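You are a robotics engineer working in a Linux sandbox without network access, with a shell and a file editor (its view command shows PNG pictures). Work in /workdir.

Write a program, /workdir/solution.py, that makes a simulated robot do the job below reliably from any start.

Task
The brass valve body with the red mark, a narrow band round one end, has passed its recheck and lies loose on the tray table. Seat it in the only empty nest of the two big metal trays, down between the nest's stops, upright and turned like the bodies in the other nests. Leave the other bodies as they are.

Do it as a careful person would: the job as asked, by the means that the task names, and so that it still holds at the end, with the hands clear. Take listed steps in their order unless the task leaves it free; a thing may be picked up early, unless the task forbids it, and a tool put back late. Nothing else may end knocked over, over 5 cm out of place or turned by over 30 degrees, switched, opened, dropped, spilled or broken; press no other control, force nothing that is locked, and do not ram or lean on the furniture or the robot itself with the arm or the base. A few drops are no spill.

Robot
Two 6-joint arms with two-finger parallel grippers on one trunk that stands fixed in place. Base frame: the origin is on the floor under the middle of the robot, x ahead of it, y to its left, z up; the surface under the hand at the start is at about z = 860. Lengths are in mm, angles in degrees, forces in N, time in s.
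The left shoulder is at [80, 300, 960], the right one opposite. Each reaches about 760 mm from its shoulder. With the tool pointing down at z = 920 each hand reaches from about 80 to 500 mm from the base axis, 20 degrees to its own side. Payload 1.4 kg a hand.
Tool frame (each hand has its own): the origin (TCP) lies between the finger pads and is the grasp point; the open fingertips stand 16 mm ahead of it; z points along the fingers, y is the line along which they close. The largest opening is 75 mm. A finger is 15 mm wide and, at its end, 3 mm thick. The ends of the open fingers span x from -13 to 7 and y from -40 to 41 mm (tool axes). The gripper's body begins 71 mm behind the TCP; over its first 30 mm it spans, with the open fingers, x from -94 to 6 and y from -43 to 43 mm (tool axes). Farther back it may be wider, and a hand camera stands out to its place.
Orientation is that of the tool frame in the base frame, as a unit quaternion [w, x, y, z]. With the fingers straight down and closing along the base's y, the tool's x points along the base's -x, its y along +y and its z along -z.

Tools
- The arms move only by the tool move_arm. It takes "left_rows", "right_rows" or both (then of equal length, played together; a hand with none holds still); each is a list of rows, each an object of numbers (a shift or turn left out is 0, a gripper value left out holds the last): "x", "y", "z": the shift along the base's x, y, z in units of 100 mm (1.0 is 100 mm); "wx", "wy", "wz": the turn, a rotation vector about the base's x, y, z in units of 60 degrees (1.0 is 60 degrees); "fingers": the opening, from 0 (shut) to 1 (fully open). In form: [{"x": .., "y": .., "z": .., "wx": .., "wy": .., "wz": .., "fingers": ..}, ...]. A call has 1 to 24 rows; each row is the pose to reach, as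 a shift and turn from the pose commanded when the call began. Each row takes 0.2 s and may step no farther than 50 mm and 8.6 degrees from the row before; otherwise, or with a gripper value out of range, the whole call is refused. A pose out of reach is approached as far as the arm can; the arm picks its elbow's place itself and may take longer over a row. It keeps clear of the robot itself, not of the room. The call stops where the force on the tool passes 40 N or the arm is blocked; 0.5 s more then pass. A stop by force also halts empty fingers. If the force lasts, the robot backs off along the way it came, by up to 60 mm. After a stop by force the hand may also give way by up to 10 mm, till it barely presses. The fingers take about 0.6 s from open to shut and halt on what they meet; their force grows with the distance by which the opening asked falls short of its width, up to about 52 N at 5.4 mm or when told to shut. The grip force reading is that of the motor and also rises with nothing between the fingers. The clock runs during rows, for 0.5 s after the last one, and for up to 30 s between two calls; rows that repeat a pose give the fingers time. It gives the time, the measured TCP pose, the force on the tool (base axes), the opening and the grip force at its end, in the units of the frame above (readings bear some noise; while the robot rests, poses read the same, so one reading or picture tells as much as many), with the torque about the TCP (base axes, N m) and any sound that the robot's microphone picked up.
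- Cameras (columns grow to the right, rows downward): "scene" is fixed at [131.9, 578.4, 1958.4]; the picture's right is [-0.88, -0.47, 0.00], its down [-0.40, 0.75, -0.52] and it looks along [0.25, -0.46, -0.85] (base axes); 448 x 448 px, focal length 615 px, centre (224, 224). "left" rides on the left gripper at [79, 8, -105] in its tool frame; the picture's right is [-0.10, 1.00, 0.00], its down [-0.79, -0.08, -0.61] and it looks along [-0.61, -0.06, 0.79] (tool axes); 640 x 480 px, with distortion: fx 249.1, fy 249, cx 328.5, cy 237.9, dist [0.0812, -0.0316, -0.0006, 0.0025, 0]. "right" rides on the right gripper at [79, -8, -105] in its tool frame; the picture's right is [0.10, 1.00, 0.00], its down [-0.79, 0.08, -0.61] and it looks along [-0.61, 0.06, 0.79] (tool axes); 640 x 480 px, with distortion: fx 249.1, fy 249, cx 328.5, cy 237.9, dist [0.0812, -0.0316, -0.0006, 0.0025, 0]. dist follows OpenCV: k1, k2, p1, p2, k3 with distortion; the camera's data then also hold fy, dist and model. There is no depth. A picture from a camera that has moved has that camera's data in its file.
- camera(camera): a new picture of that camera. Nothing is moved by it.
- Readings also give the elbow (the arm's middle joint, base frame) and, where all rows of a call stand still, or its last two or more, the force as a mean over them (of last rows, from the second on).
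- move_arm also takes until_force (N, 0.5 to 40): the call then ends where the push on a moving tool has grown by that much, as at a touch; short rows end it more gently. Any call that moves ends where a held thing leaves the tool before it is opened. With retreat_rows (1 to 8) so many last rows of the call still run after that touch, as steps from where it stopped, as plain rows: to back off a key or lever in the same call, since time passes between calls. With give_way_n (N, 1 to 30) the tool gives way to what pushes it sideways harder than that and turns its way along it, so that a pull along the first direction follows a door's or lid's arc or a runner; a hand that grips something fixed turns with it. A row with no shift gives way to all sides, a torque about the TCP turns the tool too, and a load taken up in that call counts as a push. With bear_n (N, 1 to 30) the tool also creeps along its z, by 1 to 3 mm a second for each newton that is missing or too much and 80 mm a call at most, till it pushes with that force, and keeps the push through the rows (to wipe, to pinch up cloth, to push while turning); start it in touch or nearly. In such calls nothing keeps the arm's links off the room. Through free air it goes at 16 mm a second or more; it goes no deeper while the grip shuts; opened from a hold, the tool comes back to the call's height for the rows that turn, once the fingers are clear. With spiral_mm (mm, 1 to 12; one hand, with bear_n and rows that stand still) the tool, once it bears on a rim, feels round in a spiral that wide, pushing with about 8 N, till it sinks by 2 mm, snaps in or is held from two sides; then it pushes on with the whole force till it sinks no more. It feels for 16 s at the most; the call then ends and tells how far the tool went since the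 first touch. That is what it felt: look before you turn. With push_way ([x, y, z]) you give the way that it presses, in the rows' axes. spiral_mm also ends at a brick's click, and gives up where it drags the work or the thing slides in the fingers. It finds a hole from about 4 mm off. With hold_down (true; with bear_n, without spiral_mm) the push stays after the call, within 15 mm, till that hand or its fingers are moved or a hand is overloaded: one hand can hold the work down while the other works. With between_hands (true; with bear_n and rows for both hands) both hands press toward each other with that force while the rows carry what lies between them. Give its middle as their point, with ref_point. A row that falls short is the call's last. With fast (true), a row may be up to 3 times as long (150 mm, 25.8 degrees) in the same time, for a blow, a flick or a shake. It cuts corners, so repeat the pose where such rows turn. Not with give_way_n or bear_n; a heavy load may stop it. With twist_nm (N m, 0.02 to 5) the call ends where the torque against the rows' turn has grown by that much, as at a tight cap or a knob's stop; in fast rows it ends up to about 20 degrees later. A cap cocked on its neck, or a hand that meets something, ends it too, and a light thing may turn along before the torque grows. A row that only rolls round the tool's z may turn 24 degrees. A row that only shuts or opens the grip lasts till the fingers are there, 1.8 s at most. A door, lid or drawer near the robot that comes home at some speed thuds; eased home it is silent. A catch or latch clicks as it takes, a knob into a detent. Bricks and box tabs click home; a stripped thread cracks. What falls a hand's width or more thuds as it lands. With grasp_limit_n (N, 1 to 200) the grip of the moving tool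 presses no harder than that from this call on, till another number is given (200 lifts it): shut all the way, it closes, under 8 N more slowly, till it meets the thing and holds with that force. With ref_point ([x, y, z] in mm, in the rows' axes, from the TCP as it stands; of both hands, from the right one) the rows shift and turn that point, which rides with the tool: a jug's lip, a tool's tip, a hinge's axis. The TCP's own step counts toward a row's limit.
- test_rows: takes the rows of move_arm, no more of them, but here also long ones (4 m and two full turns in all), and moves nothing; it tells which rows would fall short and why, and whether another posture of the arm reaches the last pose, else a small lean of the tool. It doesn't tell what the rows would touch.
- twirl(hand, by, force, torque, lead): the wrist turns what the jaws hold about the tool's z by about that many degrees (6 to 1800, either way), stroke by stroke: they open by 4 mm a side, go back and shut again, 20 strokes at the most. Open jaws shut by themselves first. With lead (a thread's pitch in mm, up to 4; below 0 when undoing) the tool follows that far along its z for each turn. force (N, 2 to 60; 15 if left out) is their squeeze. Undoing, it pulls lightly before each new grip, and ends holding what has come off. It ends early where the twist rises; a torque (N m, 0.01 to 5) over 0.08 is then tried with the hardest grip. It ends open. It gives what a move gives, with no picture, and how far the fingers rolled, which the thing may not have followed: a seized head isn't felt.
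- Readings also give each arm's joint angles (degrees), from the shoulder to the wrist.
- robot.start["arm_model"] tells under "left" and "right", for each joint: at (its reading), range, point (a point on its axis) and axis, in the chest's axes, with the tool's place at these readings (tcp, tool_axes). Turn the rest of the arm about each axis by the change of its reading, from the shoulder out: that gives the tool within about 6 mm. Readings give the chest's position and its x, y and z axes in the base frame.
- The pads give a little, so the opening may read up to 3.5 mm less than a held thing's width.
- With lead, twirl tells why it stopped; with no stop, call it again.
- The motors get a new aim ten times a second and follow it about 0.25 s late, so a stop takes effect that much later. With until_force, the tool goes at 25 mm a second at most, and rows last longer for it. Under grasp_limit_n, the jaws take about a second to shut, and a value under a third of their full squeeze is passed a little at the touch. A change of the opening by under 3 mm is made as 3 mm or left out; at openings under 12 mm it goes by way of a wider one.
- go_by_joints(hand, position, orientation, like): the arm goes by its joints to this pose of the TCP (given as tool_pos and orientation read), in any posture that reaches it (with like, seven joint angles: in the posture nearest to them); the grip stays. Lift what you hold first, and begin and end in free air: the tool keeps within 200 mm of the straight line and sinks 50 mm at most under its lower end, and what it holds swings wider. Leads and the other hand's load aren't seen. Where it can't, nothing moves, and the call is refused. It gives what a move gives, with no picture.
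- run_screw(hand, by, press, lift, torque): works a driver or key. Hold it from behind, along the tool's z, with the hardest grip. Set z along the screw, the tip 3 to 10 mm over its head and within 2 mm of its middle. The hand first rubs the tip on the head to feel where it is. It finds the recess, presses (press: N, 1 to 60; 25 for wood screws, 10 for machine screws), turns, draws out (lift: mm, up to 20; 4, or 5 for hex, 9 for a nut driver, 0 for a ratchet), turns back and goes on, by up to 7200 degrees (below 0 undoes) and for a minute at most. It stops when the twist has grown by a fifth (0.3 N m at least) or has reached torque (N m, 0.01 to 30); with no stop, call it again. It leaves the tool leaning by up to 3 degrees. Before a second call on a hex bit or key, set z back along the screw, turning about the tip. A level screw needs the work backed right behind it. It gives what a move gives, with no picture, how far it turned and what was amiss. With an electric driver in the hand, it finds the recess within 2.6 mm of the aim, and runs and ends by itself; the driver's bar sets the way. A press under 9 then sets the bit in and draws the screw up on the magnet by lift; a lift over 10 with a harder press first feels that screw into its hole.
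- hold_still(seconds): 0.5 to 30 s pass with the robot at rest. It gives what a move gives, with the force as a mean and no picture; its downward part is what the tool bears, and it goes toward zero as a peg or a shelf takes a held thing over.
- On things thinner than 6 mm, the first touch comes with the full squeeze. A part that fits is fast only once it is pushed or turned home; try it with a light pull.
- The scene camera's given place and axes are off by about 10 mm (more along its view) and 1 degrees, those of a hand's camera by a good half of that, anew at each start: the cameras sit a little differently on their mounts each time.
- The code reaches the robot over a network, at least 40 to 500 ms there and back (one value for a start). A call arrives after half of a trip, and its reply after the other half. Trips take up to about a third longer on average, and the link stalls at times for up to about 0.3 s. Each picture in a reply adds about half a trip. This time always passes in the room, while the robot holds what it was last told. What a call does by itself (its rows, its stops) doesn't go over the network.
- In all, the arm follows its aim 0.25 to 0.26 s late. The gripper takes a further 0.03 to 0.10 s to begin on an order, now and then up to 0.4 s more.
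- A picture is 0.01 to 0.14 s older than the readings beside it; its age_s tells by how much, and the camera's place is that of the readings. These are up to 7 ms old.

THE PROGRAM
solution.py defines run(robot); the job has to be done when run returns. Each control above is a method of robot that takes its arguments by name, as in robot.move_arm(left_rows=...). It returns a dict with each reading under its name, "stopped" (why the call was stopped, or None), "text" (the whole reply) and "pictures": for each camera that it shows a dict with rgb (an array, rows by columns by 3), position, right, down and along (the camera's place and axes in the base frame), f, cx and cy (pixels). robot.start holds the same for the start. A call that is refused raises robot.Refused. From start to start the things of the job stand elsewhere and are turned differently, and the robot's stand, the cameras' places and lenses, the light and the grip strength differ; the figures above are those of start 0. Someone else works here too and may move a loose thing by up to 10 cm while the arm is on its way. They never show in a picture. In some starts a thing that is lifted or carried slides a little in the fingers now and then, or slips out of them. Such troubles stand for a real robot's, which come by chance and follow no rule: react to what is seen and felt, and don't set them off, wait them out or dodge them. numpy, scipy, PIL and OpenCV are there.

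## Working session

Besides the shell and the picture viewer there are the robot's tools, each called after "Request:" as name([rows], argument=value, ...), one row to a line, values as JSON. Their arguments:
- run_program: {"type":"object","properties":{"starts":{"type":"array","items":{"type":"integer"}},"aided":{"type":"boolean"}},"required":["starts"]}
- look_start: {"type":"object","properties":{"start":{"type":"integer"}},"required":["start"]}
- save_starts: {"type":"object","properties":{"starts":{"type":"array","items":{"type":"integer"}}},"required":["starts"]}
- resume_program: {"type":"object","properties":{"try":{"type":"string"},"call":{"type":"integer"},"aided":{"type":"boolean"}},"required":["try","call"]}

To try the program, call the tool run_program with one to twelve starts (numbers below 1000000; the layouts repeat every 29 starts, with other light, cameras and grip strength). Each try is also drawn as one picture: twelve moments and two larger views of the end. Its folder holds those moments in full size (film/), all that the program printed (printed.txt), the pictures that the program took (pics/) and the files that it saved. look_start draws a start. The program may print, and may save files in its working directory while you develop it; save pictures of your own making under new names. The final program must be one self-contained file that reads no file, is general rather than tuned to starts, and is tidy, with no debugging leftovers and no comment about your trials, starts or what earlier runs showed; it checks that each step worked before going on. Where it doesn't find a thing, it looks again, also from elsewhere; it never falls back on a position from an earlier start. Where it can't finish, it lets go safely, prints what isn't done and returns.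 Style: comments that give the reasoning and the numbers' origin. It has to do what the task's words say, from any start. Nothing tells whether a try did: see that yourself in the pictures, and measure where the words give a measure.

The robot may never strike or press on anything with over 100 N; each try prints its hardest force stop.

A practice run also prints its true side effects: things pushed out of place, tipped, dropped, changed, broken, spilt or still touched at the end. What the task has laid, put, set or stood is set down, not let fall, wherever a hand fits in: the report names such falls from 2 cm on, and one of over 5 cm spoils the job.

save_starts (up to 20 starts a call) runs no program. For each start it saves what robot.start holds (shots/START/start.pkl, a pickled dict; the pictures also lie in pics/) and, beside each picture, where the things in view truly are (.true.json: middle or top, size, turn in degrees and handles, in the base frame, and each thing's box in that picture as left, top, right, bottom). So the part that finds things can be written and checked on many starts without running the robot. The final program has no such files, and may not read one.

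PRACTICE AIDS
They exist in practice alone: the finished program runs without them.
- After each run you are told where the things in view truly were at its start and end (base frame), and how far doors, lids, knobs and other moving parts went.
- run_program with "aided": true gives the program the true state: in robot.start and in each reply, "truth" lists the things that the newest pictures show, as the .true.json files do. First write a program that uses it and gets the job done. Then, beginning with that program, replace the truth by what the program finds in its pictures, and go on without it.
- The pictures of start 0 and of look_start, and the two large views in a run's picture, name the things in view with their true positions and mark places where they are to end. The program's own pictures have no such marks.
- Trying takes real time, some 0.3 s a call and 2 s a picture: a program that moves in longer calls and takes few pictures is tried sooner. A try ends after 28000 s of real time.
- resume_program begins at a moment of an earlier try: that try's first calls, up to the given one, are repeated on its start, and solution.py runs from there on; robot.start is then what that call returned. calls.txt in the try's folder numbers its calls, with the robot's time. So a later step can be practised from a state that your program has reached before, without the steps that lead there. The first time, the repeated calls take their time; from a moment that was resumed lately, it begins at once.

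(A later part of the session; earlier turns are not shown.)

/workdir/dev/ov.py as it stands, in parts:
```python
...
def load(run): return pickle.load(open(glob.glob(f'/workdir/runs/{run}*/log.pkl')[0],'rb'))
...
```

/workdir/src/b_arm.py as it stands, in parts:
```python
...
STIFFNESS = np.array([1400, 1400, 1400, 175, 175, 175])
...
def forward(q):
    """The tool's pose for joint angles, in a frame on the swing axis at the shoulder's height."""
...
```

```bash
cd /workdir; cut -c1-230 runs/010_start5/trace.txt | tail -n +200; cat dev/ov.py dev/lib.py dev/mont.py; ls runs/010_start5; cat runs/010_start5/printed.txt
```

```text
#pic 146 call 92 left ([691.0, 59.0, 926.0], 89.0, 1)
  body 147 score 1.28 sup 0.49 band 0.38 moved [ 0.   0.1 -0.1 -0.1 -0.4  0.4] at [686.7  54.2 900.5] 89.8
  tray 148 sup 0.49 steel 0.55 moved [ 2.3 -1.7  0.1 -0.2  0.2 -0.3] sites 13
  calib [ 0.   1.  -0.9 -0.5  0.7  0.6] mount [-5.8  9.  -4.3  1.1 -0.1  0.3] seen [690.6  56.5 880.1] 90.3 tilt 0.1
  HOLD [ 1.5  3.9 42.2] [-106.5   -0.8   56.1] in nest [-2.1  3.9 20.3 -2.3  0.7 -0.4]
  move l [684.7  58.6 940.6] [-16.3  59. ] err [-0.8 -0.1 -1.2] 0.4 q [-22.  54.  39.  30.  -5.  -4.] drift [ 0.   0.2  0.2 -0.2  0.2  0.1] w 28.1 F [-3.9, 0.9, -1.8] 
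#pic 150 call 94 left ([694.0, 61.0, 923.0], 90.0, 1)
  body 151 score 1.32 sup 0.56 band 0.36 moved [ 0.2  0.3 -0.1  0.2 -0.6 -0.5] at [689.   56.6 897.4] 89.6
  tray 152 sup 0.49 steel 0.66 moved [ 0.3 -0.3 -0.7 -1.5  0.1  0. ] sites 13
  calib [ 0.   0.8 -0.9  0.2  0.1  0.1] mount [-5.8  9.  -4.3  1.1 -0.1  0.3] seen [689.5  58.9 879.7] 91.1 tilt 0.9
  HOLD [ 1.7  3.8 42.2] [-106.    -1.3   56.5] in nest [-0.2  1.5 18.  -0.7  0.1 -0.7]
  move l [682.8  61.1 920.1] [-15.   60.4] err [ 3.4 -1.7  4.6] 1.2 q [-22.  53.  47.  19.  -6.  -5.] drift [ 0.   0.2  0.2 -0.2  0.2  0.1] w 28.1 F [8.0, -4.5, 1.9] press
  bear -0.5 [685.5  58.2 923.2] [-15.2  -1.5  61.7]
#pic 154 call 97 left ([699.0, 60.0, 908.0], 90.0, 5)
  body 155 score 1.36 sup 0.51 band 0.29 moved [ 0.3  0.3  0.2 -0.5  0.6  0. ] at [693.1  56.9 881.4] 91.0
  tray 156 sup 0.53 steel 0.6 moved [-1.9  1.6 -0.2  1.7 -0.2  0.2] sites 13
  calib [ 0.   0.7 -0.6 -0.3  0.1  0.1] mount [-5.8  9.  -4.3  1.1 -0.1  0.3] seen [688.6  56.9 879.7] 91.3 tilt 0.5
  HOLD [ 0.8  3.2 42. ] [-106.    -0.8   55.9] in nest [-0.2 -5.1  2.  -6.   2.3 -0.3]
  bear 2.6 [688.   60.2 925.6] [-15.1  -1.5  62.1]
  move l [688.   60.2 943.6] [-15.1  62.1] err [-0.8 -1.6 -5.5] 0.4 q [-22.  52.  44.  23.  -5.  -5.] drift [ 0.1 -0.   0.1 -0.1  0.2  0.1] w 28.1 F [-2.6, 1.1, -6.6] 
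  move l [688.   60.2 943.6] [-15.1  62.1] err [-0.2 -0.  -4.5] 0.4 q [-22.  52.  44.  23.  -6.  -5.] drift [ 0.1 -0.2  0.1 -0.2  0.2  0.1] w 28.1 F [3.0, -1.3, -4.2] 
  move l [688.   60.2 943.6] [-15.1  62.1] err [ 0.8  0.2 -2.4] 0.0 q [-22.  52.  44.  22.  -5.  -5.] drift [ 0.1 -0.4  0.1 -0.   0.2  0.1] w 28.1 F [2.4, -0.8, -3.9] 
  move l [682.8  61.1 940.1] [-15.   60.4] err [-0.   0.2  0.6] 0.4 q [-22.  51.  44.  24.  -6.  -5.] drift [ 0.1 -0.2  0.1  0.4  0.2  0.1] w 28.1 F [-2.2, 1.4, -4.4] 
#pic 161 call 103 left ([695.0, 63.0, 924.0], 90.0, 3)
  body 162 score 1.26 sup 0.47 band 0.35 moved [-0.4 -0.2 -0.2  0.1 -0.5  0.5] at [689.6  59.  899.3] 91.7
  tray 163 sup 0.49 steel 0.59 moved [ 0.4 -0.6  2.  -0.4  0.1 -0.4] sites 13
  calib [ 0.   0.8 -0.6 -0.4  0.   0.1] mount [-5.8  9.  -4.3  1.1 -0.1  0.3] seen [689.3  57.5 881.1] 90.9 tilt 0.0
  HOLD [ 1.6  3.5 42.1] [-106.5   -1.2   56.1] in nest [ 1.6 -0.4 17.7 -4.4  1.2  0.8]
  move l [683.7  59.7 921.5] [-15.6  59.1] err [-2.   1.4  4.6] 0.2 q [-22.  53.  44.  25.  -5.  -4.] drift [ 0.1 -0.2  0.1  0.4  0.2  0.1] w 28.1 F [-6.5, 1.7, -1.8] press
  bear -0.5 [679.3  61.7 922.8] [-15.8  -1.   58.2]
#pic 165 call 106 left ([691.0, 62.0, 906.0], 90.0, 2)
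  body 166 score 1.38 sup 0.52 band 0.42 moved [ 0.1 -0.1  0.   0.3  0.4  0.2] at [684.5  60.2 880.1] 91.0
  tray 167 sup 0.57 steel 0.66 moved [ 0.5  0.5 -1.6  0.4 -0.2  0.6] sites 13
  calib [ 0.   0.5 -0.1 -0.8  0.   0.1] mount [-5.8  9.  -4.3  1.1 -0.1  0.3] seen [688.7  58.1 879.7] 91.5 tilt 0.3
  HOLD [ 1.2  3.7 42.1] [-106.7   -0.7   56.2] in nest [ 2.3  4.3  0.6 -2.3  1.  -0.5]
  bear 2.6 [679.6  61.6 923.6] [-15.8  -0.9  58.7]
  move l [679.6  61.6 941.6] [-15.8  58.7] err [-1.5  1.4 -7.8] 0.9 q [-22.  52.  42.  29.  -5.  -4.] drift [ 0.1 -0.4 -0.2  0.4  0.2  0.1] w 28.1 F [-2.0, 0.5, -5.8] 
  move l [679.6  61.6 941.6] [-15.8  58.7] err [-1.   0.   1.4] 0.4 q [-22.  52.  41.  30.  -5.  -4.] drift [ 0.1 -0.3  0.  -0.   0.1  0.1] w 28.1 F [4.9, -1.6, -2.7] 
  move l [683.7  59.7 941.5] [-15.6  59.1] err [ 0.2 -0.9 12. ] 1.0 q [-22.  52.  39.  29.  -5.  -5.] drift [ 0.1  0.1  0.2 -0.2  0.   0.2] w 28.1 F [-9.0, 4.0, -2.5] 
  move l [683.7  59.7 941.5] [-15.6  59.1] err [1.3 0.9 2.8] 0.5 q [-22.  53.  39.  29.  -5.  -4.] drift [ 0.   0.2  0.2  0.  -0.   0. ] w 28.1 F [-6.4, 2.1, -1.9] 
  move l [683.7  59.7 941.5] [-15.6  59.1] err [ 0.2 -0.9  1.2] 0.1 q [-22.  53.  39.  29.  -5.  -5.] drift [ 0.1  0.2  0.4 -0.1  0.   0.1] w 28.1 F [-4.8, 2.7, -3.0] 
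#pic 173 call 113 left ([695.0, 61.0, 926.0], 90.0, 2)
  body 174 score 1.23 sup 0.46 band 0.42 moved [-0.2 -0.4 -0.1  0.  -0.4  0.4] at [690.1  56.3 900.6] 91.5
  tray 175 sup 0.49 steel 0.56 moved [-1.2 -0.5  0.2 -0.6  0.1 -0.5] sites 13
  calib [ 0.   0.5 -0.1 -0.7 -0.   0.1] mount [-5.8  9.  -4.3  1.1 -0.1  0.3] seen [688.6  57.1 879.9] 91.0 tilt 0.2
  HOLD [ 1.7  4.2 42.2] [-107.1   -1.1   56.4] in nest [-0.6 -0.9 20.8 -2.3  1.   0.6]
  move l [682.2  59.4 920.4] [-16.1  59.5] err [2.  0.7 3.2] 0.6 q [-22.  53.  44.  23.  -4.  -4.] drift [ 0.1  0.2  0.4 -0.1  0.   0.1] w 28.1 F [7.8, -3.5, 0.1] press
  bear -0.5 [683.7  60.2 922.2] [-16.1  -1.1  60. ]
#pic 177 call 116 left ([696.0, 60.0, 907.0], 89.0, 3)
  body 178 score 1.39 sup 0.54 band 0.38 moved [ 0.4  0.4  0.1 -0.2  0.1 -0.3] at [689.7  57.4 880.8] 90.7
  tray 179 sup 0.53 steel 0.63 moved [ 0.9  0.6 -0.4  0.7 -0.2  0.6] sites 13
  calib [ 0.   0.5 -0.  -0.9  0.   0.1] mount [-5.8  9.  -4.3  1.1 -0.1  0.3] seen [688.6  57.7 879.7] 91.5 tilt 0.4
  HOLD [ 1.2  3.6 42.2] [-106.8   -1.    56.1] in nest [-0.6 -1.7  1.3 -4.2  1.5 -0.8]
  bear 0.0 [683.5  59.3 922.9] [-16.5  -1.1  60.1]
  fingers 1 74.9 0.1 [683.6  59.7 922.7]
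  move l [644.2  71.4 970.6] [-16.5  60.1] err [ 0.7  1.8 -7.2] 0.7 q [-22.  41.  57.  23.  -5.  -4.] drift [ 0.  -0.1  0.3  0.   0.1  0. ] w 74.9 F [3.2, -0.3, 0.8] 
  move l [623.2  82.9 989.7] [-21.1  50. ] err [-1.2  0.3  0.1] 0.1 q [-21.  41.  44.  46.   0.  -0.] drift [ 0.   0.1 -0.   0.2  0.   0. ] w 74.9 F [1.3, -1.1, 1.0] 
#pic 182 call 121 left ([696.0, 59.0, 905.0], 89.0, 0)
  tray 183 sup 0.55 steel 0.86 moved [ 2.4 -3.5 -2.8 -1.1  0.2 -1. ] sites 13
  body 184 score 1.44 sup 0.63 band 0.4 moved [-1.2 -0.5  1.   0.3 -1.1  0.1] at [692.4  59.1 877.9] 90.6
SEATED True [-1.2 -0.5  1.   0.3 -1.1  0.1]
  move l [300. 380. 990.] [18. 15.] err [-2.2 -0.2 -0.2] 0.4 q [19. -9. 96. 79.  0.  0.] drift [-0.   0.1 -0.1 -0.   0.   0. ] w 74.9 F [3.6, -0.5, 1.6] 
# overlays of logged fits: python3 dev/ov.py run idx...   (scale via env S)
exec(open('/workdir/dev/lib.py').read())
def others_of(spec):
    out=[]
    for k,p in spec:
        if isinstance(k,tuple):
            op=2*(abs(k[1][np.argmax(k[1][:,1]),3])+2); out.append(hand_model(op)._replace(pose=p))
        else: out.append(Thing({3:STOPS,len(FULL_NEST):FULL_NEST,len(MARKED_BODY):MARKED_BODY}[k],p))
    return out
def load(run): return pickle.load(open(glob.glob(f'/workdir/runs/{run}*/log.pkl')[0],'rb'))
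def entry(L,i):
    e=L[i]; pic=L[e[1]][2]; v=View(pic); v.pose=e[2]
    return pic,v,e[3],e[4],others_of(e[5]),([BODY] if e[0]=='body' else tray_model(e[7])),e[6]
if __name__=='__main__' and len(sys.argv)>2:
    L=load(sys.argv[1]); ims=[]; S=float(os.environ.get('S',1))
    for i in map(int,sys.argv[2:]):
        if L[i][0]=='pic': ims.append(cv2.resize(L[i][2]['rgb'][::-1,::-1,::-1] if L[i][1]!='scene' else L[i][2]['rgb'][...,::-1],None,fx=S,fy=S)); continue
        pic,v,T0,T,oth,things,_=entry(L,i)
        im=overlay(pic['rgb'],v,T,things,oth,S)[::-1,::-1]
        if S>1.4:
            c=(v.size-v.project(apply(T,BODY_MIDDLE)))*S; x,y=np.clip(c-[350,250],0,v.size*S-[700,500]).astype(int); im=im[y:y+500,x:x+700]
        ims.append(im)
    mont(ims,2 if len(ims)<=4 else 3,'/workdir/dev/a.png')
import sys,pickle,json,time,glob
sys.path[:0]=['/workdir/dev']
exec(open('/workdir/src/a_vision.py').read()+open('/workdir/src/b_arm.py').read())
import os
if os.path.exists('/workdir/src/c_job.py'): exec(open('/workdir/src/c_job.py').read())
from mont import mont
np.set_printoptions(precision=1,suppress=True,linewidth=170)
def true_body(t):
    b=[a for a in t if a['name'].startswith('red')]
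    return upright([*b[0]['centre'][:2],b[0]['foot_top_z'][0]],b[0]['yaw'])@shift(y=12.5) if b else None
def true_nest(t):
    n=[a for a in t if a['name'].startswith('empty')]
    return upright(n[0]['top'],n[0]['yaw'])@shift(y=7.8) if n else None
def overlay(rgb,view,T,things,others,scale=2,col=(0,255,0)):
    im=cv2.resize(np.ascontiguousarray(rgb[...,::-1]),None,fx=scale,fy=scale,interpolation=cv2.INTER_CUBIC) if rgb.shape[1]<=640 else rgb
    X,uv,n,k=visible_edges(view,T,things,others)
    for u in ((uv+.5)*scale).astype(int): im[u[1],u[0]]=col
    return im
import sys,cv2,numpy as np
def mont(ims,cols,out,scale=1):
    h=max(i.shape[0] for i in ims); w=max(i.shape[1] for i in ims)
    ims=[np.pad(i,((0,h-i.shape[0]),(0,w-i.shape[1]),(0,0))) for i in ims]
    while len(ims)%cols: ims.append(ims[0]*0)
    g=np.vstack([np.hstack(ims[r:r+cols]) for r in range(0,len(ims),cols)])
    if scale!=1: g=cv2.resize(g,None,fx=scale,fy=scale,interpolation=cv2.INTER_CUBIC if scale>1 else cv2.INTER_AREA)
    cv2.imwrite(out,g)
if __name__=='__main__':
    mont([cv2.imread(f) for f in sys.argv[3:]],int(sys.argv[2]),sys.argv[1])
calls.txt
film
film.png
log.pkl
pics
printed.txt
solution.py
trace.txt
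Starting over: stopped in row 6 (left hand): the held thing left the tool; the commanded pose is now the measured one
The marked body is seated in the nest.
picks 2 pics 38 ['SEATED True [-1.2 -0.5  1.   0.3 -1.1  0.1]']
```

```bash
cd /workdir; cut -c1-230 runs/010_start18/trace.txt
```

```text
  move l [397.7 302.9 970.6] [0.2 0.5] err [-1.9  0.2 -2. ] 0.5 q [ 0. 24. 64. 92. -0.  0.] drift [ 0.   0.  -0.3  0.   0.   0. ] w 74.9 F [-1.9, -0.2, -1.8] 
  move l [300. 380. 990.] [18. 15.] err [ 1.5 -1.2  1.9] 0.5 q [18. -9. 95. 78. -0.  0.] drift [ 0.2  0.1 -0.1  0.   0.1  0.1] w 74.9 F [5.1, -0.3, 2.5] 
  move r [ 396.7 -300.7  970.6] [0.  0.3] err [-1.  -0.1 -2.2] 0.5 q [-0. 24. 64. 92. -0. -0.] drift [ 0.   0.  -0.1  0.   0.   0. ] w 74.9 F [-1.7, 0.9, -1.5] 
  move r [ 300. -380.  990.] [-18.  15.] err [ 2.6 -1.3  0.5] 0.2 q [-18.  -8.  95.  78.  -0.  -1.] drift [ 0.  -0.3  0.1  0.1 -0.   0.1] w 74.9 F [4.3, 0.0, 1.4] 
#pic 4 call 5 scene ([502.0, 67.0, 885.0], 109.0, 0)
  move l [529.1  65.  990. ] [-26.6  40. ] err [1.6 1.3 0.9] 0.3 q [-26.  30.  57.  53.   0.   0.] drift [ 0.1  0.1 -0.1  0.1  0.   0.1] w 74.9 F [3.9, -1.4, 2.4] 
#pic 6 call 7 left ([502.0, 67.0, 885.0], 109.0, 0)
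  tray 7 sup 0.57 steel 0.89 moved [-1.2  0.1 -6.7  2.1  1.9  1.4] sites 14
  tray 8 sup 0.56 steel 0.9 moved [-36.2   0.1  -6.7   2.1   1.9   1.5] sites 14
  tray 9 sup 0.57 steel 0.89 moved [33.8  0.1 -6.7  2.1  1.9  1.4] sites 14
  tray 10 sup 0.56 steel 0.89 moved [ -1.2 -29.8  -6.6   2.1   1.9   1.5] sites 14
  tray 11 sup 0.56 steel 0.89 moved [-1.2 30.  -6.8  2.1  1.9  1.4] sites 14
  calib [-0.  -0.1 -0.3 -0.6 -1.9  1.7] mount [ 1.5  8.6 -1.3  0.2  0.1  0.1] seen [641.7  20.8 880. ] 92.0 tilt 0.1
  move l [300. 380. 990.] [18. 15.] err [ 0.2 -0.   0.9] 0.4 q [18. -8. 95. 79.  2. -1.] drift [ 0.1 -0.   0.1 -0.1 -0.  -0.1] w 74.9 F [5.2, 1.3, 2.0] 
#pic 13 call 9 scene ([502.0, 67.0, 885.0], 109.0, 0)
PLAN body [480.  75. 860.] 84 left turn 240 lean 56 nest
  move l [463.8  86.8 970. ] [-36.  30.] err [ 0.6  2.4 -1.6] 0.3 q [-27.  23.  68.  60.   6.   6.] drift [-0.   0.  -0.2  0.2  0.  -0.1] w 74.9 F [-6.0, 4.8, -1.8] 
#pic 15 call 11 left ([483.0, 64.0, 885.0], 107.0, 0)
  body 16 score 1.65 sup 0.73 band 0.66 moved [ -6.5 -12.2  -1.8   0.6  -0.4  26.9] at [491.4  67.2 858.2] 110.9
  body 17 score 1.65 sup 0.73 band 0.66 moved [ 5.6 -4.8 -1.8  0.4 -0.6 -9. ] at [491.4  67.3 858.2] 111.0
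  body 18 score 0.0 sup 0.16 band -1 moved [-0.9 -0.1 -0.5  0.3 -0.3  2. ] at [499.1  90.1 859.5] -10.0
  body 19 score 1.64 sup 0.73 band 0.66 moved [-18.8  -9.4  -1.8   0.6  -0.5  15. ] at [491.3  67.3 858.2] 111.0
  calib [ 0.  -0.  -0.8 -0.2 -1.6  2. ] mount [ 1.4  8.6 -1.2  0.3  0.1  0.1] seen [490.9  66.  859.5] 110.4 tilt 0.8
PLAN body [490.9  66.  859.5] 110 left turn 240 lean 56 nest
  move l [486.6  66.8 931.2] [-9.6 56. ] err [ 0.8 -0.1  1.8] 0.4 q [-34.  16. 100.  12. -18. -17.] drift [-0.1  0.1  0.  -0.1 -0.2 -0. ] w 74.9 F [0.5, 0.2, 2.1] 
#pic 21 call 13 left ([452.0, 60.0, 885.0], 103.0, 0)
  body 22 score 0.0 sup 0.22 band 0.51 moved [ -7.7  14.8 -10.6  -4.6   1.1  -3.3] at [479.8  53.6 848.9] 107.1
PLAN body [490.9  66.  859.5] 110 left turn 240 lean 56 nest
  move l [458.5  71.4 970.6] [-9.6 56. ] err [ 0.1  1.  -1.8] 0.5 q [-36.   8. 101.  20. -20. -18.] drift [-0.2 -0.   0.1 -0.3 -0.3 -0. ] w 74.9 F [2.3, -1.1, -1.1] 
  move l [471.2  69.3 969.5] [-9.6 30. ] err [-1.5 -1.5 -0.3] 0.4 q [-32.  27.  63.  63.  -9. -21.] drift [-0.1  0.2 -0.3  0.  -0.3  0. ] w 74.9 F [-3.8, 2.2, -2.2] 
#pic 25 call 16 left ([452.0, 60.0, 885.0], 103.0, 0)
  body 26 score 1.52 sup 0.67 band 0.89 moved [12.7 39.9  2.2  0.4 -0.3 -5.7] at [449.1  64.  861.7] 104.8
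  body 27 score 1.46 sup 0.62 band 0.95 moved [  5.3   3.6   0.7  -2.1   0.5 -15.3] at [450.1  63.8 860.7] 104.7
  body 28 score 0.0 sup 0.13 band -1 moved [-0.8 -0.3 -0.2 -0.  -0.  -1.2] at [460.1  80.9 859.8] -13.2
  body 29 score 0.0 sup 0.34 band -1 moved [  1.5 -11.   -7.4   0.    0.3 -30.9] at [456.8  62.3 852.6] -162.9
  calib [-0.   0.2 -0.8 -0.7 -1.5  2. ] mount [ 1.6  8.6 -1.1  0.3  0.1  0.1] seen [451.2  62.2 860.6] 104.8 tilt 0.3
PLAN body [451.2  62.2 860.6] 105 left turn 240 lean 56 nest
  move l [447.   63.3 932.3] [-15.2  56. ] err [1.9 0.6 0.7] 0.2 q [-37.   9. 108.  10. -16. -14.] drift [-0.2  0.1 -0.1 -0.1 -0.3 -0.1] w 74.9 F [3.1, -2.7, 0.1] 
#pic 31 call 18 left ([452.0, 60.0, 885.0], 103.0, 0)
  body 32 score 1.4 sup 0.59 band 0.66 moved [-3.   0.6  1.9  0.2  0.3 -0.5] at [451.4  59.1 862.5] 104.2
  calib [-0.  -0.8  0.6 -0.9 -1.1  2.3] mount [ 1.7  8.6 -1.   0.3  0.   0.1] seen [445.6  62.2 860.6] 103.7 tilt 0.4
  move l [441.4  63.5 902.3] [-16.3  56. ] err [ 0.6 -0.8  0.8] 0.3 q [-37.  13. 112.   2. -16. -14.] drift [-0.1  0.   0.1 -0.3 -0.  -0. ] w 74.9 F [0.5, 1.4, 3.0] 
#pic 34 call 20 left ([452.0, 60.0, 885.0], 103.0, 0)
  body 35 score 1.38 sup 0.49 band 0.5 moved [-0.4 -0.3 -0.3  0.1  0.2  0.2] at [446.   61.9 860.3] 103.9
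  calib [-0.  -0.7  0.5 -0.7 -1.1  2.2] mount [ 1.7  8.6 -1.   0.3  0.   0.1] seen [446.3  61.6 860.2] 104.0 tilt 0.2
  fingers 0 27.8 53.8 [442.2  61.6 902.8]
  bear 2.6 [442.4  61.2 903.8] [-16.2  -0.1  56.3]
  move l [442.4  61.2 925.8] [-16.2  56.3] err [ 0.1 -0.4 -1.6] 0.2 q [-37.  10. 110.   7. -16. -14.] drift [-0.1 -0.1 -0.   0.1 -0.  -0. ] w 27.8 F [0.6, 0.6, -4.3] 
#pic 37 call 24 left ([452.0, 57.0, 906.0], 103.0, 0)
  body 38 score 1.42 sup 0.58 band 0.53 moved [-0.5 -0.6  0.1 -0.4 -0.4  0.4] at [447.5  59.  881.2] 104.1
  HOLD [ 2.6  3.4 42.8] [-120.4   -0.3   55.9] in nest 
  move l [524.2  18.7 940.4] [-29.5  55.7] err [-1.3 -2.1  3.3] 0.5 q [-32.  25.  85.  15.  -0.  -4.] drift [ 0.   0.1 -0.1  0.1 -0.1 -0.1] w 27.8 F [-5.7, 2.4, -2.8] 
  move l [524.2  18.7 940.4] [-29.5  55.7] err [-0.6 -0.4  3. ] 0.4 q [-32.  25.  85.  15.  -1.  -4.] drift [ 0.1  0.3 -0.1  0.1  0.  -0.1] w 27.8 F [-1.8, 1.0, -2.0] 
  move l [524.2  18.7 940.4] [-29.5  55.7] err [-0.7 -0.8  0.1] 0.2 q [-32.  26.  85.  15.  -0.  -4.] drift [ 0.1  0.3 -0.1  0.1 -0.   0. ] w 27.8 F [-4.8, 2.2, -2.6] 
#pic 42 call 28 left ([531.0, 9.0, 921.0], 90.0, 1)
  body 43 score 1.36 sup 0.57 band 0.63 moved [-0.3 -0.3 -0.  -0.1  0.4 -0.3] at [527.8  14.7 897.6] 90.7
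  tray 44 sup 0.46 steel 0.7 moved [ 2.2 -4.9  0.3 -0.   0.2 -0.1] sites 14
  calib [ 0.  -0.5  0.2 -0.7 -1.   2.8] mount [ 1.7  8.6 -1.   0.3  0.   0.1] seen [643.3  19.6 880.1] 90.5 tilt 0.2
  HOLD [ 2.6  3.6 42.9] [-120.1   -0.    55.6] in nest [ -3.9 114.6  17.2  -0.1   0.3  -0.1]
  move l [639.7  22.3 941. ] [-29.6  55.6] err [-0.3 -0.5  0.4] 0.3 q [-25.  49.  46.  30.   5.  -0.] drift [ 0.1  0.5 -0.4  0.4 -0.1  0. ] w 27.8 F [-9.6, 3.9, -4.1] 
#pic 46 call 30 left ([646.0, 12.0, 920.0], 90.0, 0)
  body 47 score 1.4 sup 0.54 band 0.47 moved [ 0.3  0.2 -0.1 -0.9  0.1  0.8] at [643.9  19.  898.5] 91.2
  tray 48 sup 0.5 steel 0.72 moved [-1.6  0.5  3.6  0.3 -0.2  0.1] sites 14
  calib [ 0.   0.8 -1.3 -0.7 -1.   2.9] mount [ 1.7  8.6 -1.   0.3  0.   0.1] seen [647.4  15.8 880.7] 90.5 tilt 0.2
  HOLD [ 2.3  2.7 43.1] [-120.8   -0.4   54.8] in nest [ 1.  -1.  14.8 -1.5  0.6  0.5]
  move l [644.8  18.1 921.8] [-30.3  54.6] err [0.3 0.5 3.1] 0.2 q [-25.  51.  45.  31.   6.   0.] drift [ 0.1  0.5 -0.4  0.4 -0.1  0. ] w 27.8 F [-13.4, 5.2, -3.4] press
  bear -0.5 [644.7  18.2 924.9] [-30.4  -0.2  54.4]
#pic 50 call 33 left ([648.0, 11.0, 906.0], 89.0, 2)
  body 51 score 1.42 sup 0.52 band 0.53 moved [-0.2 -0.4 -0.  -0.5 -0.1 -0.3] at [648.1  15.1 881.7] 90.2
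  tray 52 sup 0.55 steel 0.64 moved [-0.5  1.  -0.4  0.1 -0.  -0.1] sites 14
  calib [ 0.   0.8 -1.2 -0.9 -1.   2.8] mount [ 1.7  8.6 -1.   0.3  0.   0.1] seen [646.7  15.2 880.2] 90.5 tilt 0.2
  HOLD [ 2.5  2.7 43.1] [-120.5   -0.7   54.4] in nest [-0.2 -1.7  1.4 -0.6 -0.3 -0.3]
  bear 0.0 [645.3  18.3 925.2] [-30.3  -0.3  54.2]
  fingers 1 74.9 0.1 [645.2  18.2 924.8]
  move l [614.6  36.1 970.6] [-30.3  54.2] err [ 1.6 -0.5 -7.5] 0.9 q [-24.  42.  52.  35.   6.   1.] drift [ 0.2 -0.2  0.1  0.1  0.  -0. ] w 74.9 F [1.5, -0.8, -0.7] 
  move l [583.8  45.8 990.2] [-25.9  50. ] err [ 1.4  2.4 -2.7] 0.1 q [-26.  35.  55.  41.   1.  -3.] drift [ 0.  -0.2 -0.1  0.3 -0.  -0.1] w 74.9 F [3.7, -1.8, 0.3] 
#pic 55 call 38 left ([647.0, 11.0, 905.0], 89.0, 0)
  tray 56 sup 0.56 steel 0.73 moved [-1.1  0.9 -1.7 -0.4  0.2 -0.2] sites 14
  body 57 score 1.46 sup 0.64 band 0.46 moved [ 0.4 -1.3  0.9  0.7 -0.4 -0.3] at [647.2  14.6 879.4] 90.0
SEATED True [ 0.4 -1.3  0.9  0.7 -0.4 -0.3]
  move l [300. 380. 990.] [18. 15.] err [-2.7 -1.2  1.1] 0.3 q [ 18. -10.  97.  79.   1.  -2.] drift [ 0.  -0.  -0.1 -0.  -0.1 -0.2] w 74.9 F [-0.5, -1.9, -1.2] 
```

```bash
cd /workdir; cat > dev/t14.py <<'E'
exec(open('/workdir/dev/ov.py').read().split("if __name__")[0])
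for run in sys.argv[1:]:
    L=load(run); prev=None
    for e in L:
        if e[0]!='move': continue
        _,side,target,q,cmd,drift,bias,free,op,last=e
        if prev is not None and prev[0]==side:
            dq=q-prev[1]
            rise=(forward(q+0.01*np.eye(6))[:,2,3]-forward(q)[2,3])/np.radians(.01)
            lead=(2.6 if op<40 else 0)*rise/STIFFNESS
            print(side[0],'q',q[1:4].round(0),'dq',np.array2string(dq[:4],precision=1,floatmode='fixed',sign=' '),'lag',np.array2string((cmd-q-lead)[:4],precision=2,floatmode='fixed',sign=' '),'hold' if op<40 else '','' if free else 'press')
        prev=(side,q)
E
python3 dev/t14.py 010_start5 | tail -62
```

```text
l q [-8. 96. 78.] dq [ 18.4 -33.1  32.5 -15.0] lag [-0.23 -0.52  0.31 -0.19]  
r q [-8. 96. 78.] dq [-18.9 -33.3  32.7 -15.7] lag [-0.08 -0.55  0.37 -0.31]  
l q [-8. 96. 76.] dq [ 41.1 -46.9  53.0  17.7] lag [ 0.22 -0.44  0.38  0.40]  
l q [22. 70. 57.] dq [-55.4  29.9 -25.4 -19.2] lag [-0.11  0.76 -0.67 -0.12]  
l q [32. 53. 76.] dq [  6.4  10.4 -16.8  18.9] lag [ 0.23  0.46 -0.28  0.24]  
l q [26. 65. 59.] dq [ -9.3  -6.7  11.4 -17.1] lag [-0.17  0.73 -0.73  0.50]  
l q [32. 26. 93.] dq [ 18.4   6.4 -38.9  34.4] lag [-0.09  0.18  0.23 -0.03]  
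l q [52. 26. 53.] dq [ -6.0  19.8  -0.1 -40.9] lag [-0.32  1.06 -0.71  0.11]  
l q [48. 34. 53.] dq [12.4 -4.3  7.9  0.3] lag [ 0.26  0.58 -0.30  0.46]  
l q [45. 35. 81.] dq [ 8.2 -2.9  1.9 28.5] lag [ 0.10  0.70 -0.44  0.42]  
l q [-8. 95. 77.] dq [ 25.2 -52.2  59.5  -4.2] lag [ 0.26 -0.52  0.65  0.14]  
r q [-9. 95. 78.] dq [-39.9 -39.2  68.0 -16.1] lag [-0.38 -0.35  0.34 -0.26]  
l q [41. 45. 47.] dq [ -8.7   6.1 -10.6   7.3] lag [-0.28  0.91 -1.04  0.66]  
l q [43. 40. 55.] dq [-5.3  2.1 -4.9  8.4] lag [-0.23  1.28 -1.83  1.55]  
l q [22. 42. 86.] dq [ 37.8 -21.4   2.0  30.8] lag [ 0.02  1.34 -2.01  1.25]  
l q [50. 29. 50.] dq [-30.1  28.6 -13.4 -35.7] lag [-0.21  0.97 -0.77 -0.12]  
l q [29. 59. 81.] dq [  6.0 -21.8  29.8  31.3] lag [-0.13 -0.81  0.43  0.01]  
l q [  5. 112.  12.] dq [ -0.4 -23.6  53.7 -69.9] lag [-0.18 -0.51  0.38 -0.52]  
l q [  9. 116.   4.] dq [ 0.1  3.9  3.3 -7.3] lag [ 0.17  0.58  0.44 -0.62]  
l q [  6. 113.   8.] dq [ 0.0 -2.5 -2.1  3.9] lag [-0.07 -0.71 -0.61  0.75] hold 
l q [ 10. 102.   8.] dq [ -2.6   3.2 -11.3   0.4] lag [ 0.21 -0.80  0.53  0.31]  
l q [29. 59. 62.] dq [ -5.1  19.8 -43.4  53.4] lag [-0.20  0.69 -0.59  0.13]  
l q [15. 78. 56.] dq [ -1.2 -14.0  19.4  -6.2] lag [-0.17 -0.98  0.55 -0.04]  
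l q [  5. 114.   5.] dq [  0.6 -10.8  35.9 -50.4] lag [ 0.03 -0.65  0.87 -1.34]  
l q [  9. 118.  -3.] dq [-0.3  4.0  3.8 -8.5] lag [ 0.02  0.43  0.52 -0.63]  
l q [  6. 116.   2.] dq [ 0.2 -3.1 -2.1  4.9] lag [-0.16 -0.50 -0.55  0.49] hold 
l q [28. 84.  9.] dq [ -1.8  22.0 -31.7   7.4] lag [-0.21  0.73 -0.04 -0.08] hold 
l q [28. 84.  8.] dq [-0.0  0.0  0.3 -0.9] lag [-0.26  0.81  0.36 -0.05] hold 
l q [28. 84.  8.] dq [-0.1 -0.0 -0.0  0.1] lag [-0.25  0.93 -0.22  0.80] hold 
l q [28. 84.  9.] dq [-0.1  0.1  0.0  0.7] lag [-0.18  0.90 -0.25  0.25] hold 
l q [54. 40. 28.] dq [  5.0  25.7 -44.6  19.5] lag [ 0.22  1.30 -1.36  1.34] hold 
l q [54. 38. 30.] dq [ 0.2  0.6 -1.8  1.6] lag [ 0.13  0.88 -0.15  0.14] hold 
l q [53. 44. 22.] dq [-0.4 -0.8  6.4 -7.6] lag [-0.19 -0.28  0.77  0.18] hold press
l q [53. 41. 26.] dq [ 0.1 -0.1 -3.0  3.7] lag [-0.00 -0.54 -0.53  0.43] hold 
l q [53. 41. 26.] dq [ 0.2 -0.1 -0.3 -0.1] lag [-0.00 -0.70 -0.27 -0.22] hold 
l q [53. 41. 26.] dq [-0.3 -0.1  0.2 -0.1] lag [-0.06 -0.83  0.20 -0.09] hold 
l q [53. 41. 26.] dq [ 0.2 -0.1 -0.1  0.1] lag [ 0.08 -0.94  0.33  0.45] hold 
l q [53. 41. 28.] dq [-0.2 -0.2  0.2  1.7] lag [-0.16 -1.25  0.30  0.20] hold 
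l q [53. 41. 27.] dq [-0.1 -0.2 -0.2 -0.5] lag [-0.09 -1.28  0.49 -0.13] hold 
l q [53. 43. 25.] dq [ 0.1 -0.1  2.3 -2.7] lag [ 0.27  0.96  0.00  0.08] hold press
l q [52. 41. 29.] dq [-0.1 -0.8 -2.6  4.9] lag [-0.04 -0.86 -0.67  1.05] hold 
l q [53. 39. 29.] dq [ 0.2  0.7 -2.1 -0.4] lag [ 0.13  0.70  0.15  0.21] hold 
l q [52. 40. 29.] dq [-0.0 -0.1  1.1  0.1] lag [ 0.18  1.11 -0.08  0.81] hold 
l q [53. 39. 30.] dq [ 0.0  0.7 -0.7  0.8] lag [ 0.18  0.83 -0.16  0.01] hold 
l q [54. 39. 30.] dq [ 0.3  0.5 -0.3 -0.4] lag [ 0.16  0.65  0.58 -0.87] hold 
l q [53. 47. 19.] dq [ -0.1  -1.1   8.0 -10.4] lag [-0.08 -0.42  0.76  0.49] hold press
l q [52. 44. 23.] dq [ 0.0 -0.2 -2.9  3.3] lag [ 0.08 -0.77 -0.25  0.26] hold 
l q [52. 44. 23.] dq [ 0.1 -0.0 -0.2  0.2] lag [ 0.26 -0.96 -0.13  0.11] hold 
l q [52. 44. 22.] dq [ 0.1 -0.1  0.1 -0.4] lag [ 0.20 -1.05  0.41 -0.24] hold 
l q [51. 44. 24.] dq [-0.2 -0.9  0.8  1.4] lag [-0.03 -0.56 -0.63  1.15] hold 
l q [53. 44. 25.] dq [ 0.2  1.4 -0.5  0.8] lag [ 0.16  1.30 -1.00  0.67] hold press
l q [52. 42. 29.] dq [ 0.1 -0.2 -2.3  4.0] lag [ 0.02 -1.03 -0.79  0.76] hold 
l q [52. 41. 30.] dq [-0.1 -0.4 -1.1  0.9] lag [-0.05 -0.81 -0.03 -0.09] hold 
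l q [52. 39. 29.] dq [-0.1  0.4 -1.9 -0.2] lag [ 0.01  1.07  0.16 -0.62] hold 
l q [53. 39. 29.] dq [ 0.2  0.7  0.5 -0.7] lag [ 0.11  0.83  0.42 -0.10] hold 
l q [53. 39. 29.] dq [-0.2  0.3 -0.4  0.6] lag [ 0.02  0.66  0.26  0.20] hold 
l q [53. 44. 23.] dq [ 0.2 -0.1  5.3 -6.2] lag [ 0.06 -0.16  1.03 -0.27] hold press
l q [41. 57. 23.] dq [ -0.3 -12.8  13.1   0.4] lag [-0.16 -0.97  0.50  0.44]  
l q [41. 44. 46.] dq [  1.1   0.5 -13.3  22.1] lag [ 0.12  0.79 -0.66  0.65]  
l q [-9. 96. 79.] dq [ 39.6 -50.1  51.9  33.6] lag [ 0.04 -0.32  0.10  0.15]  
```

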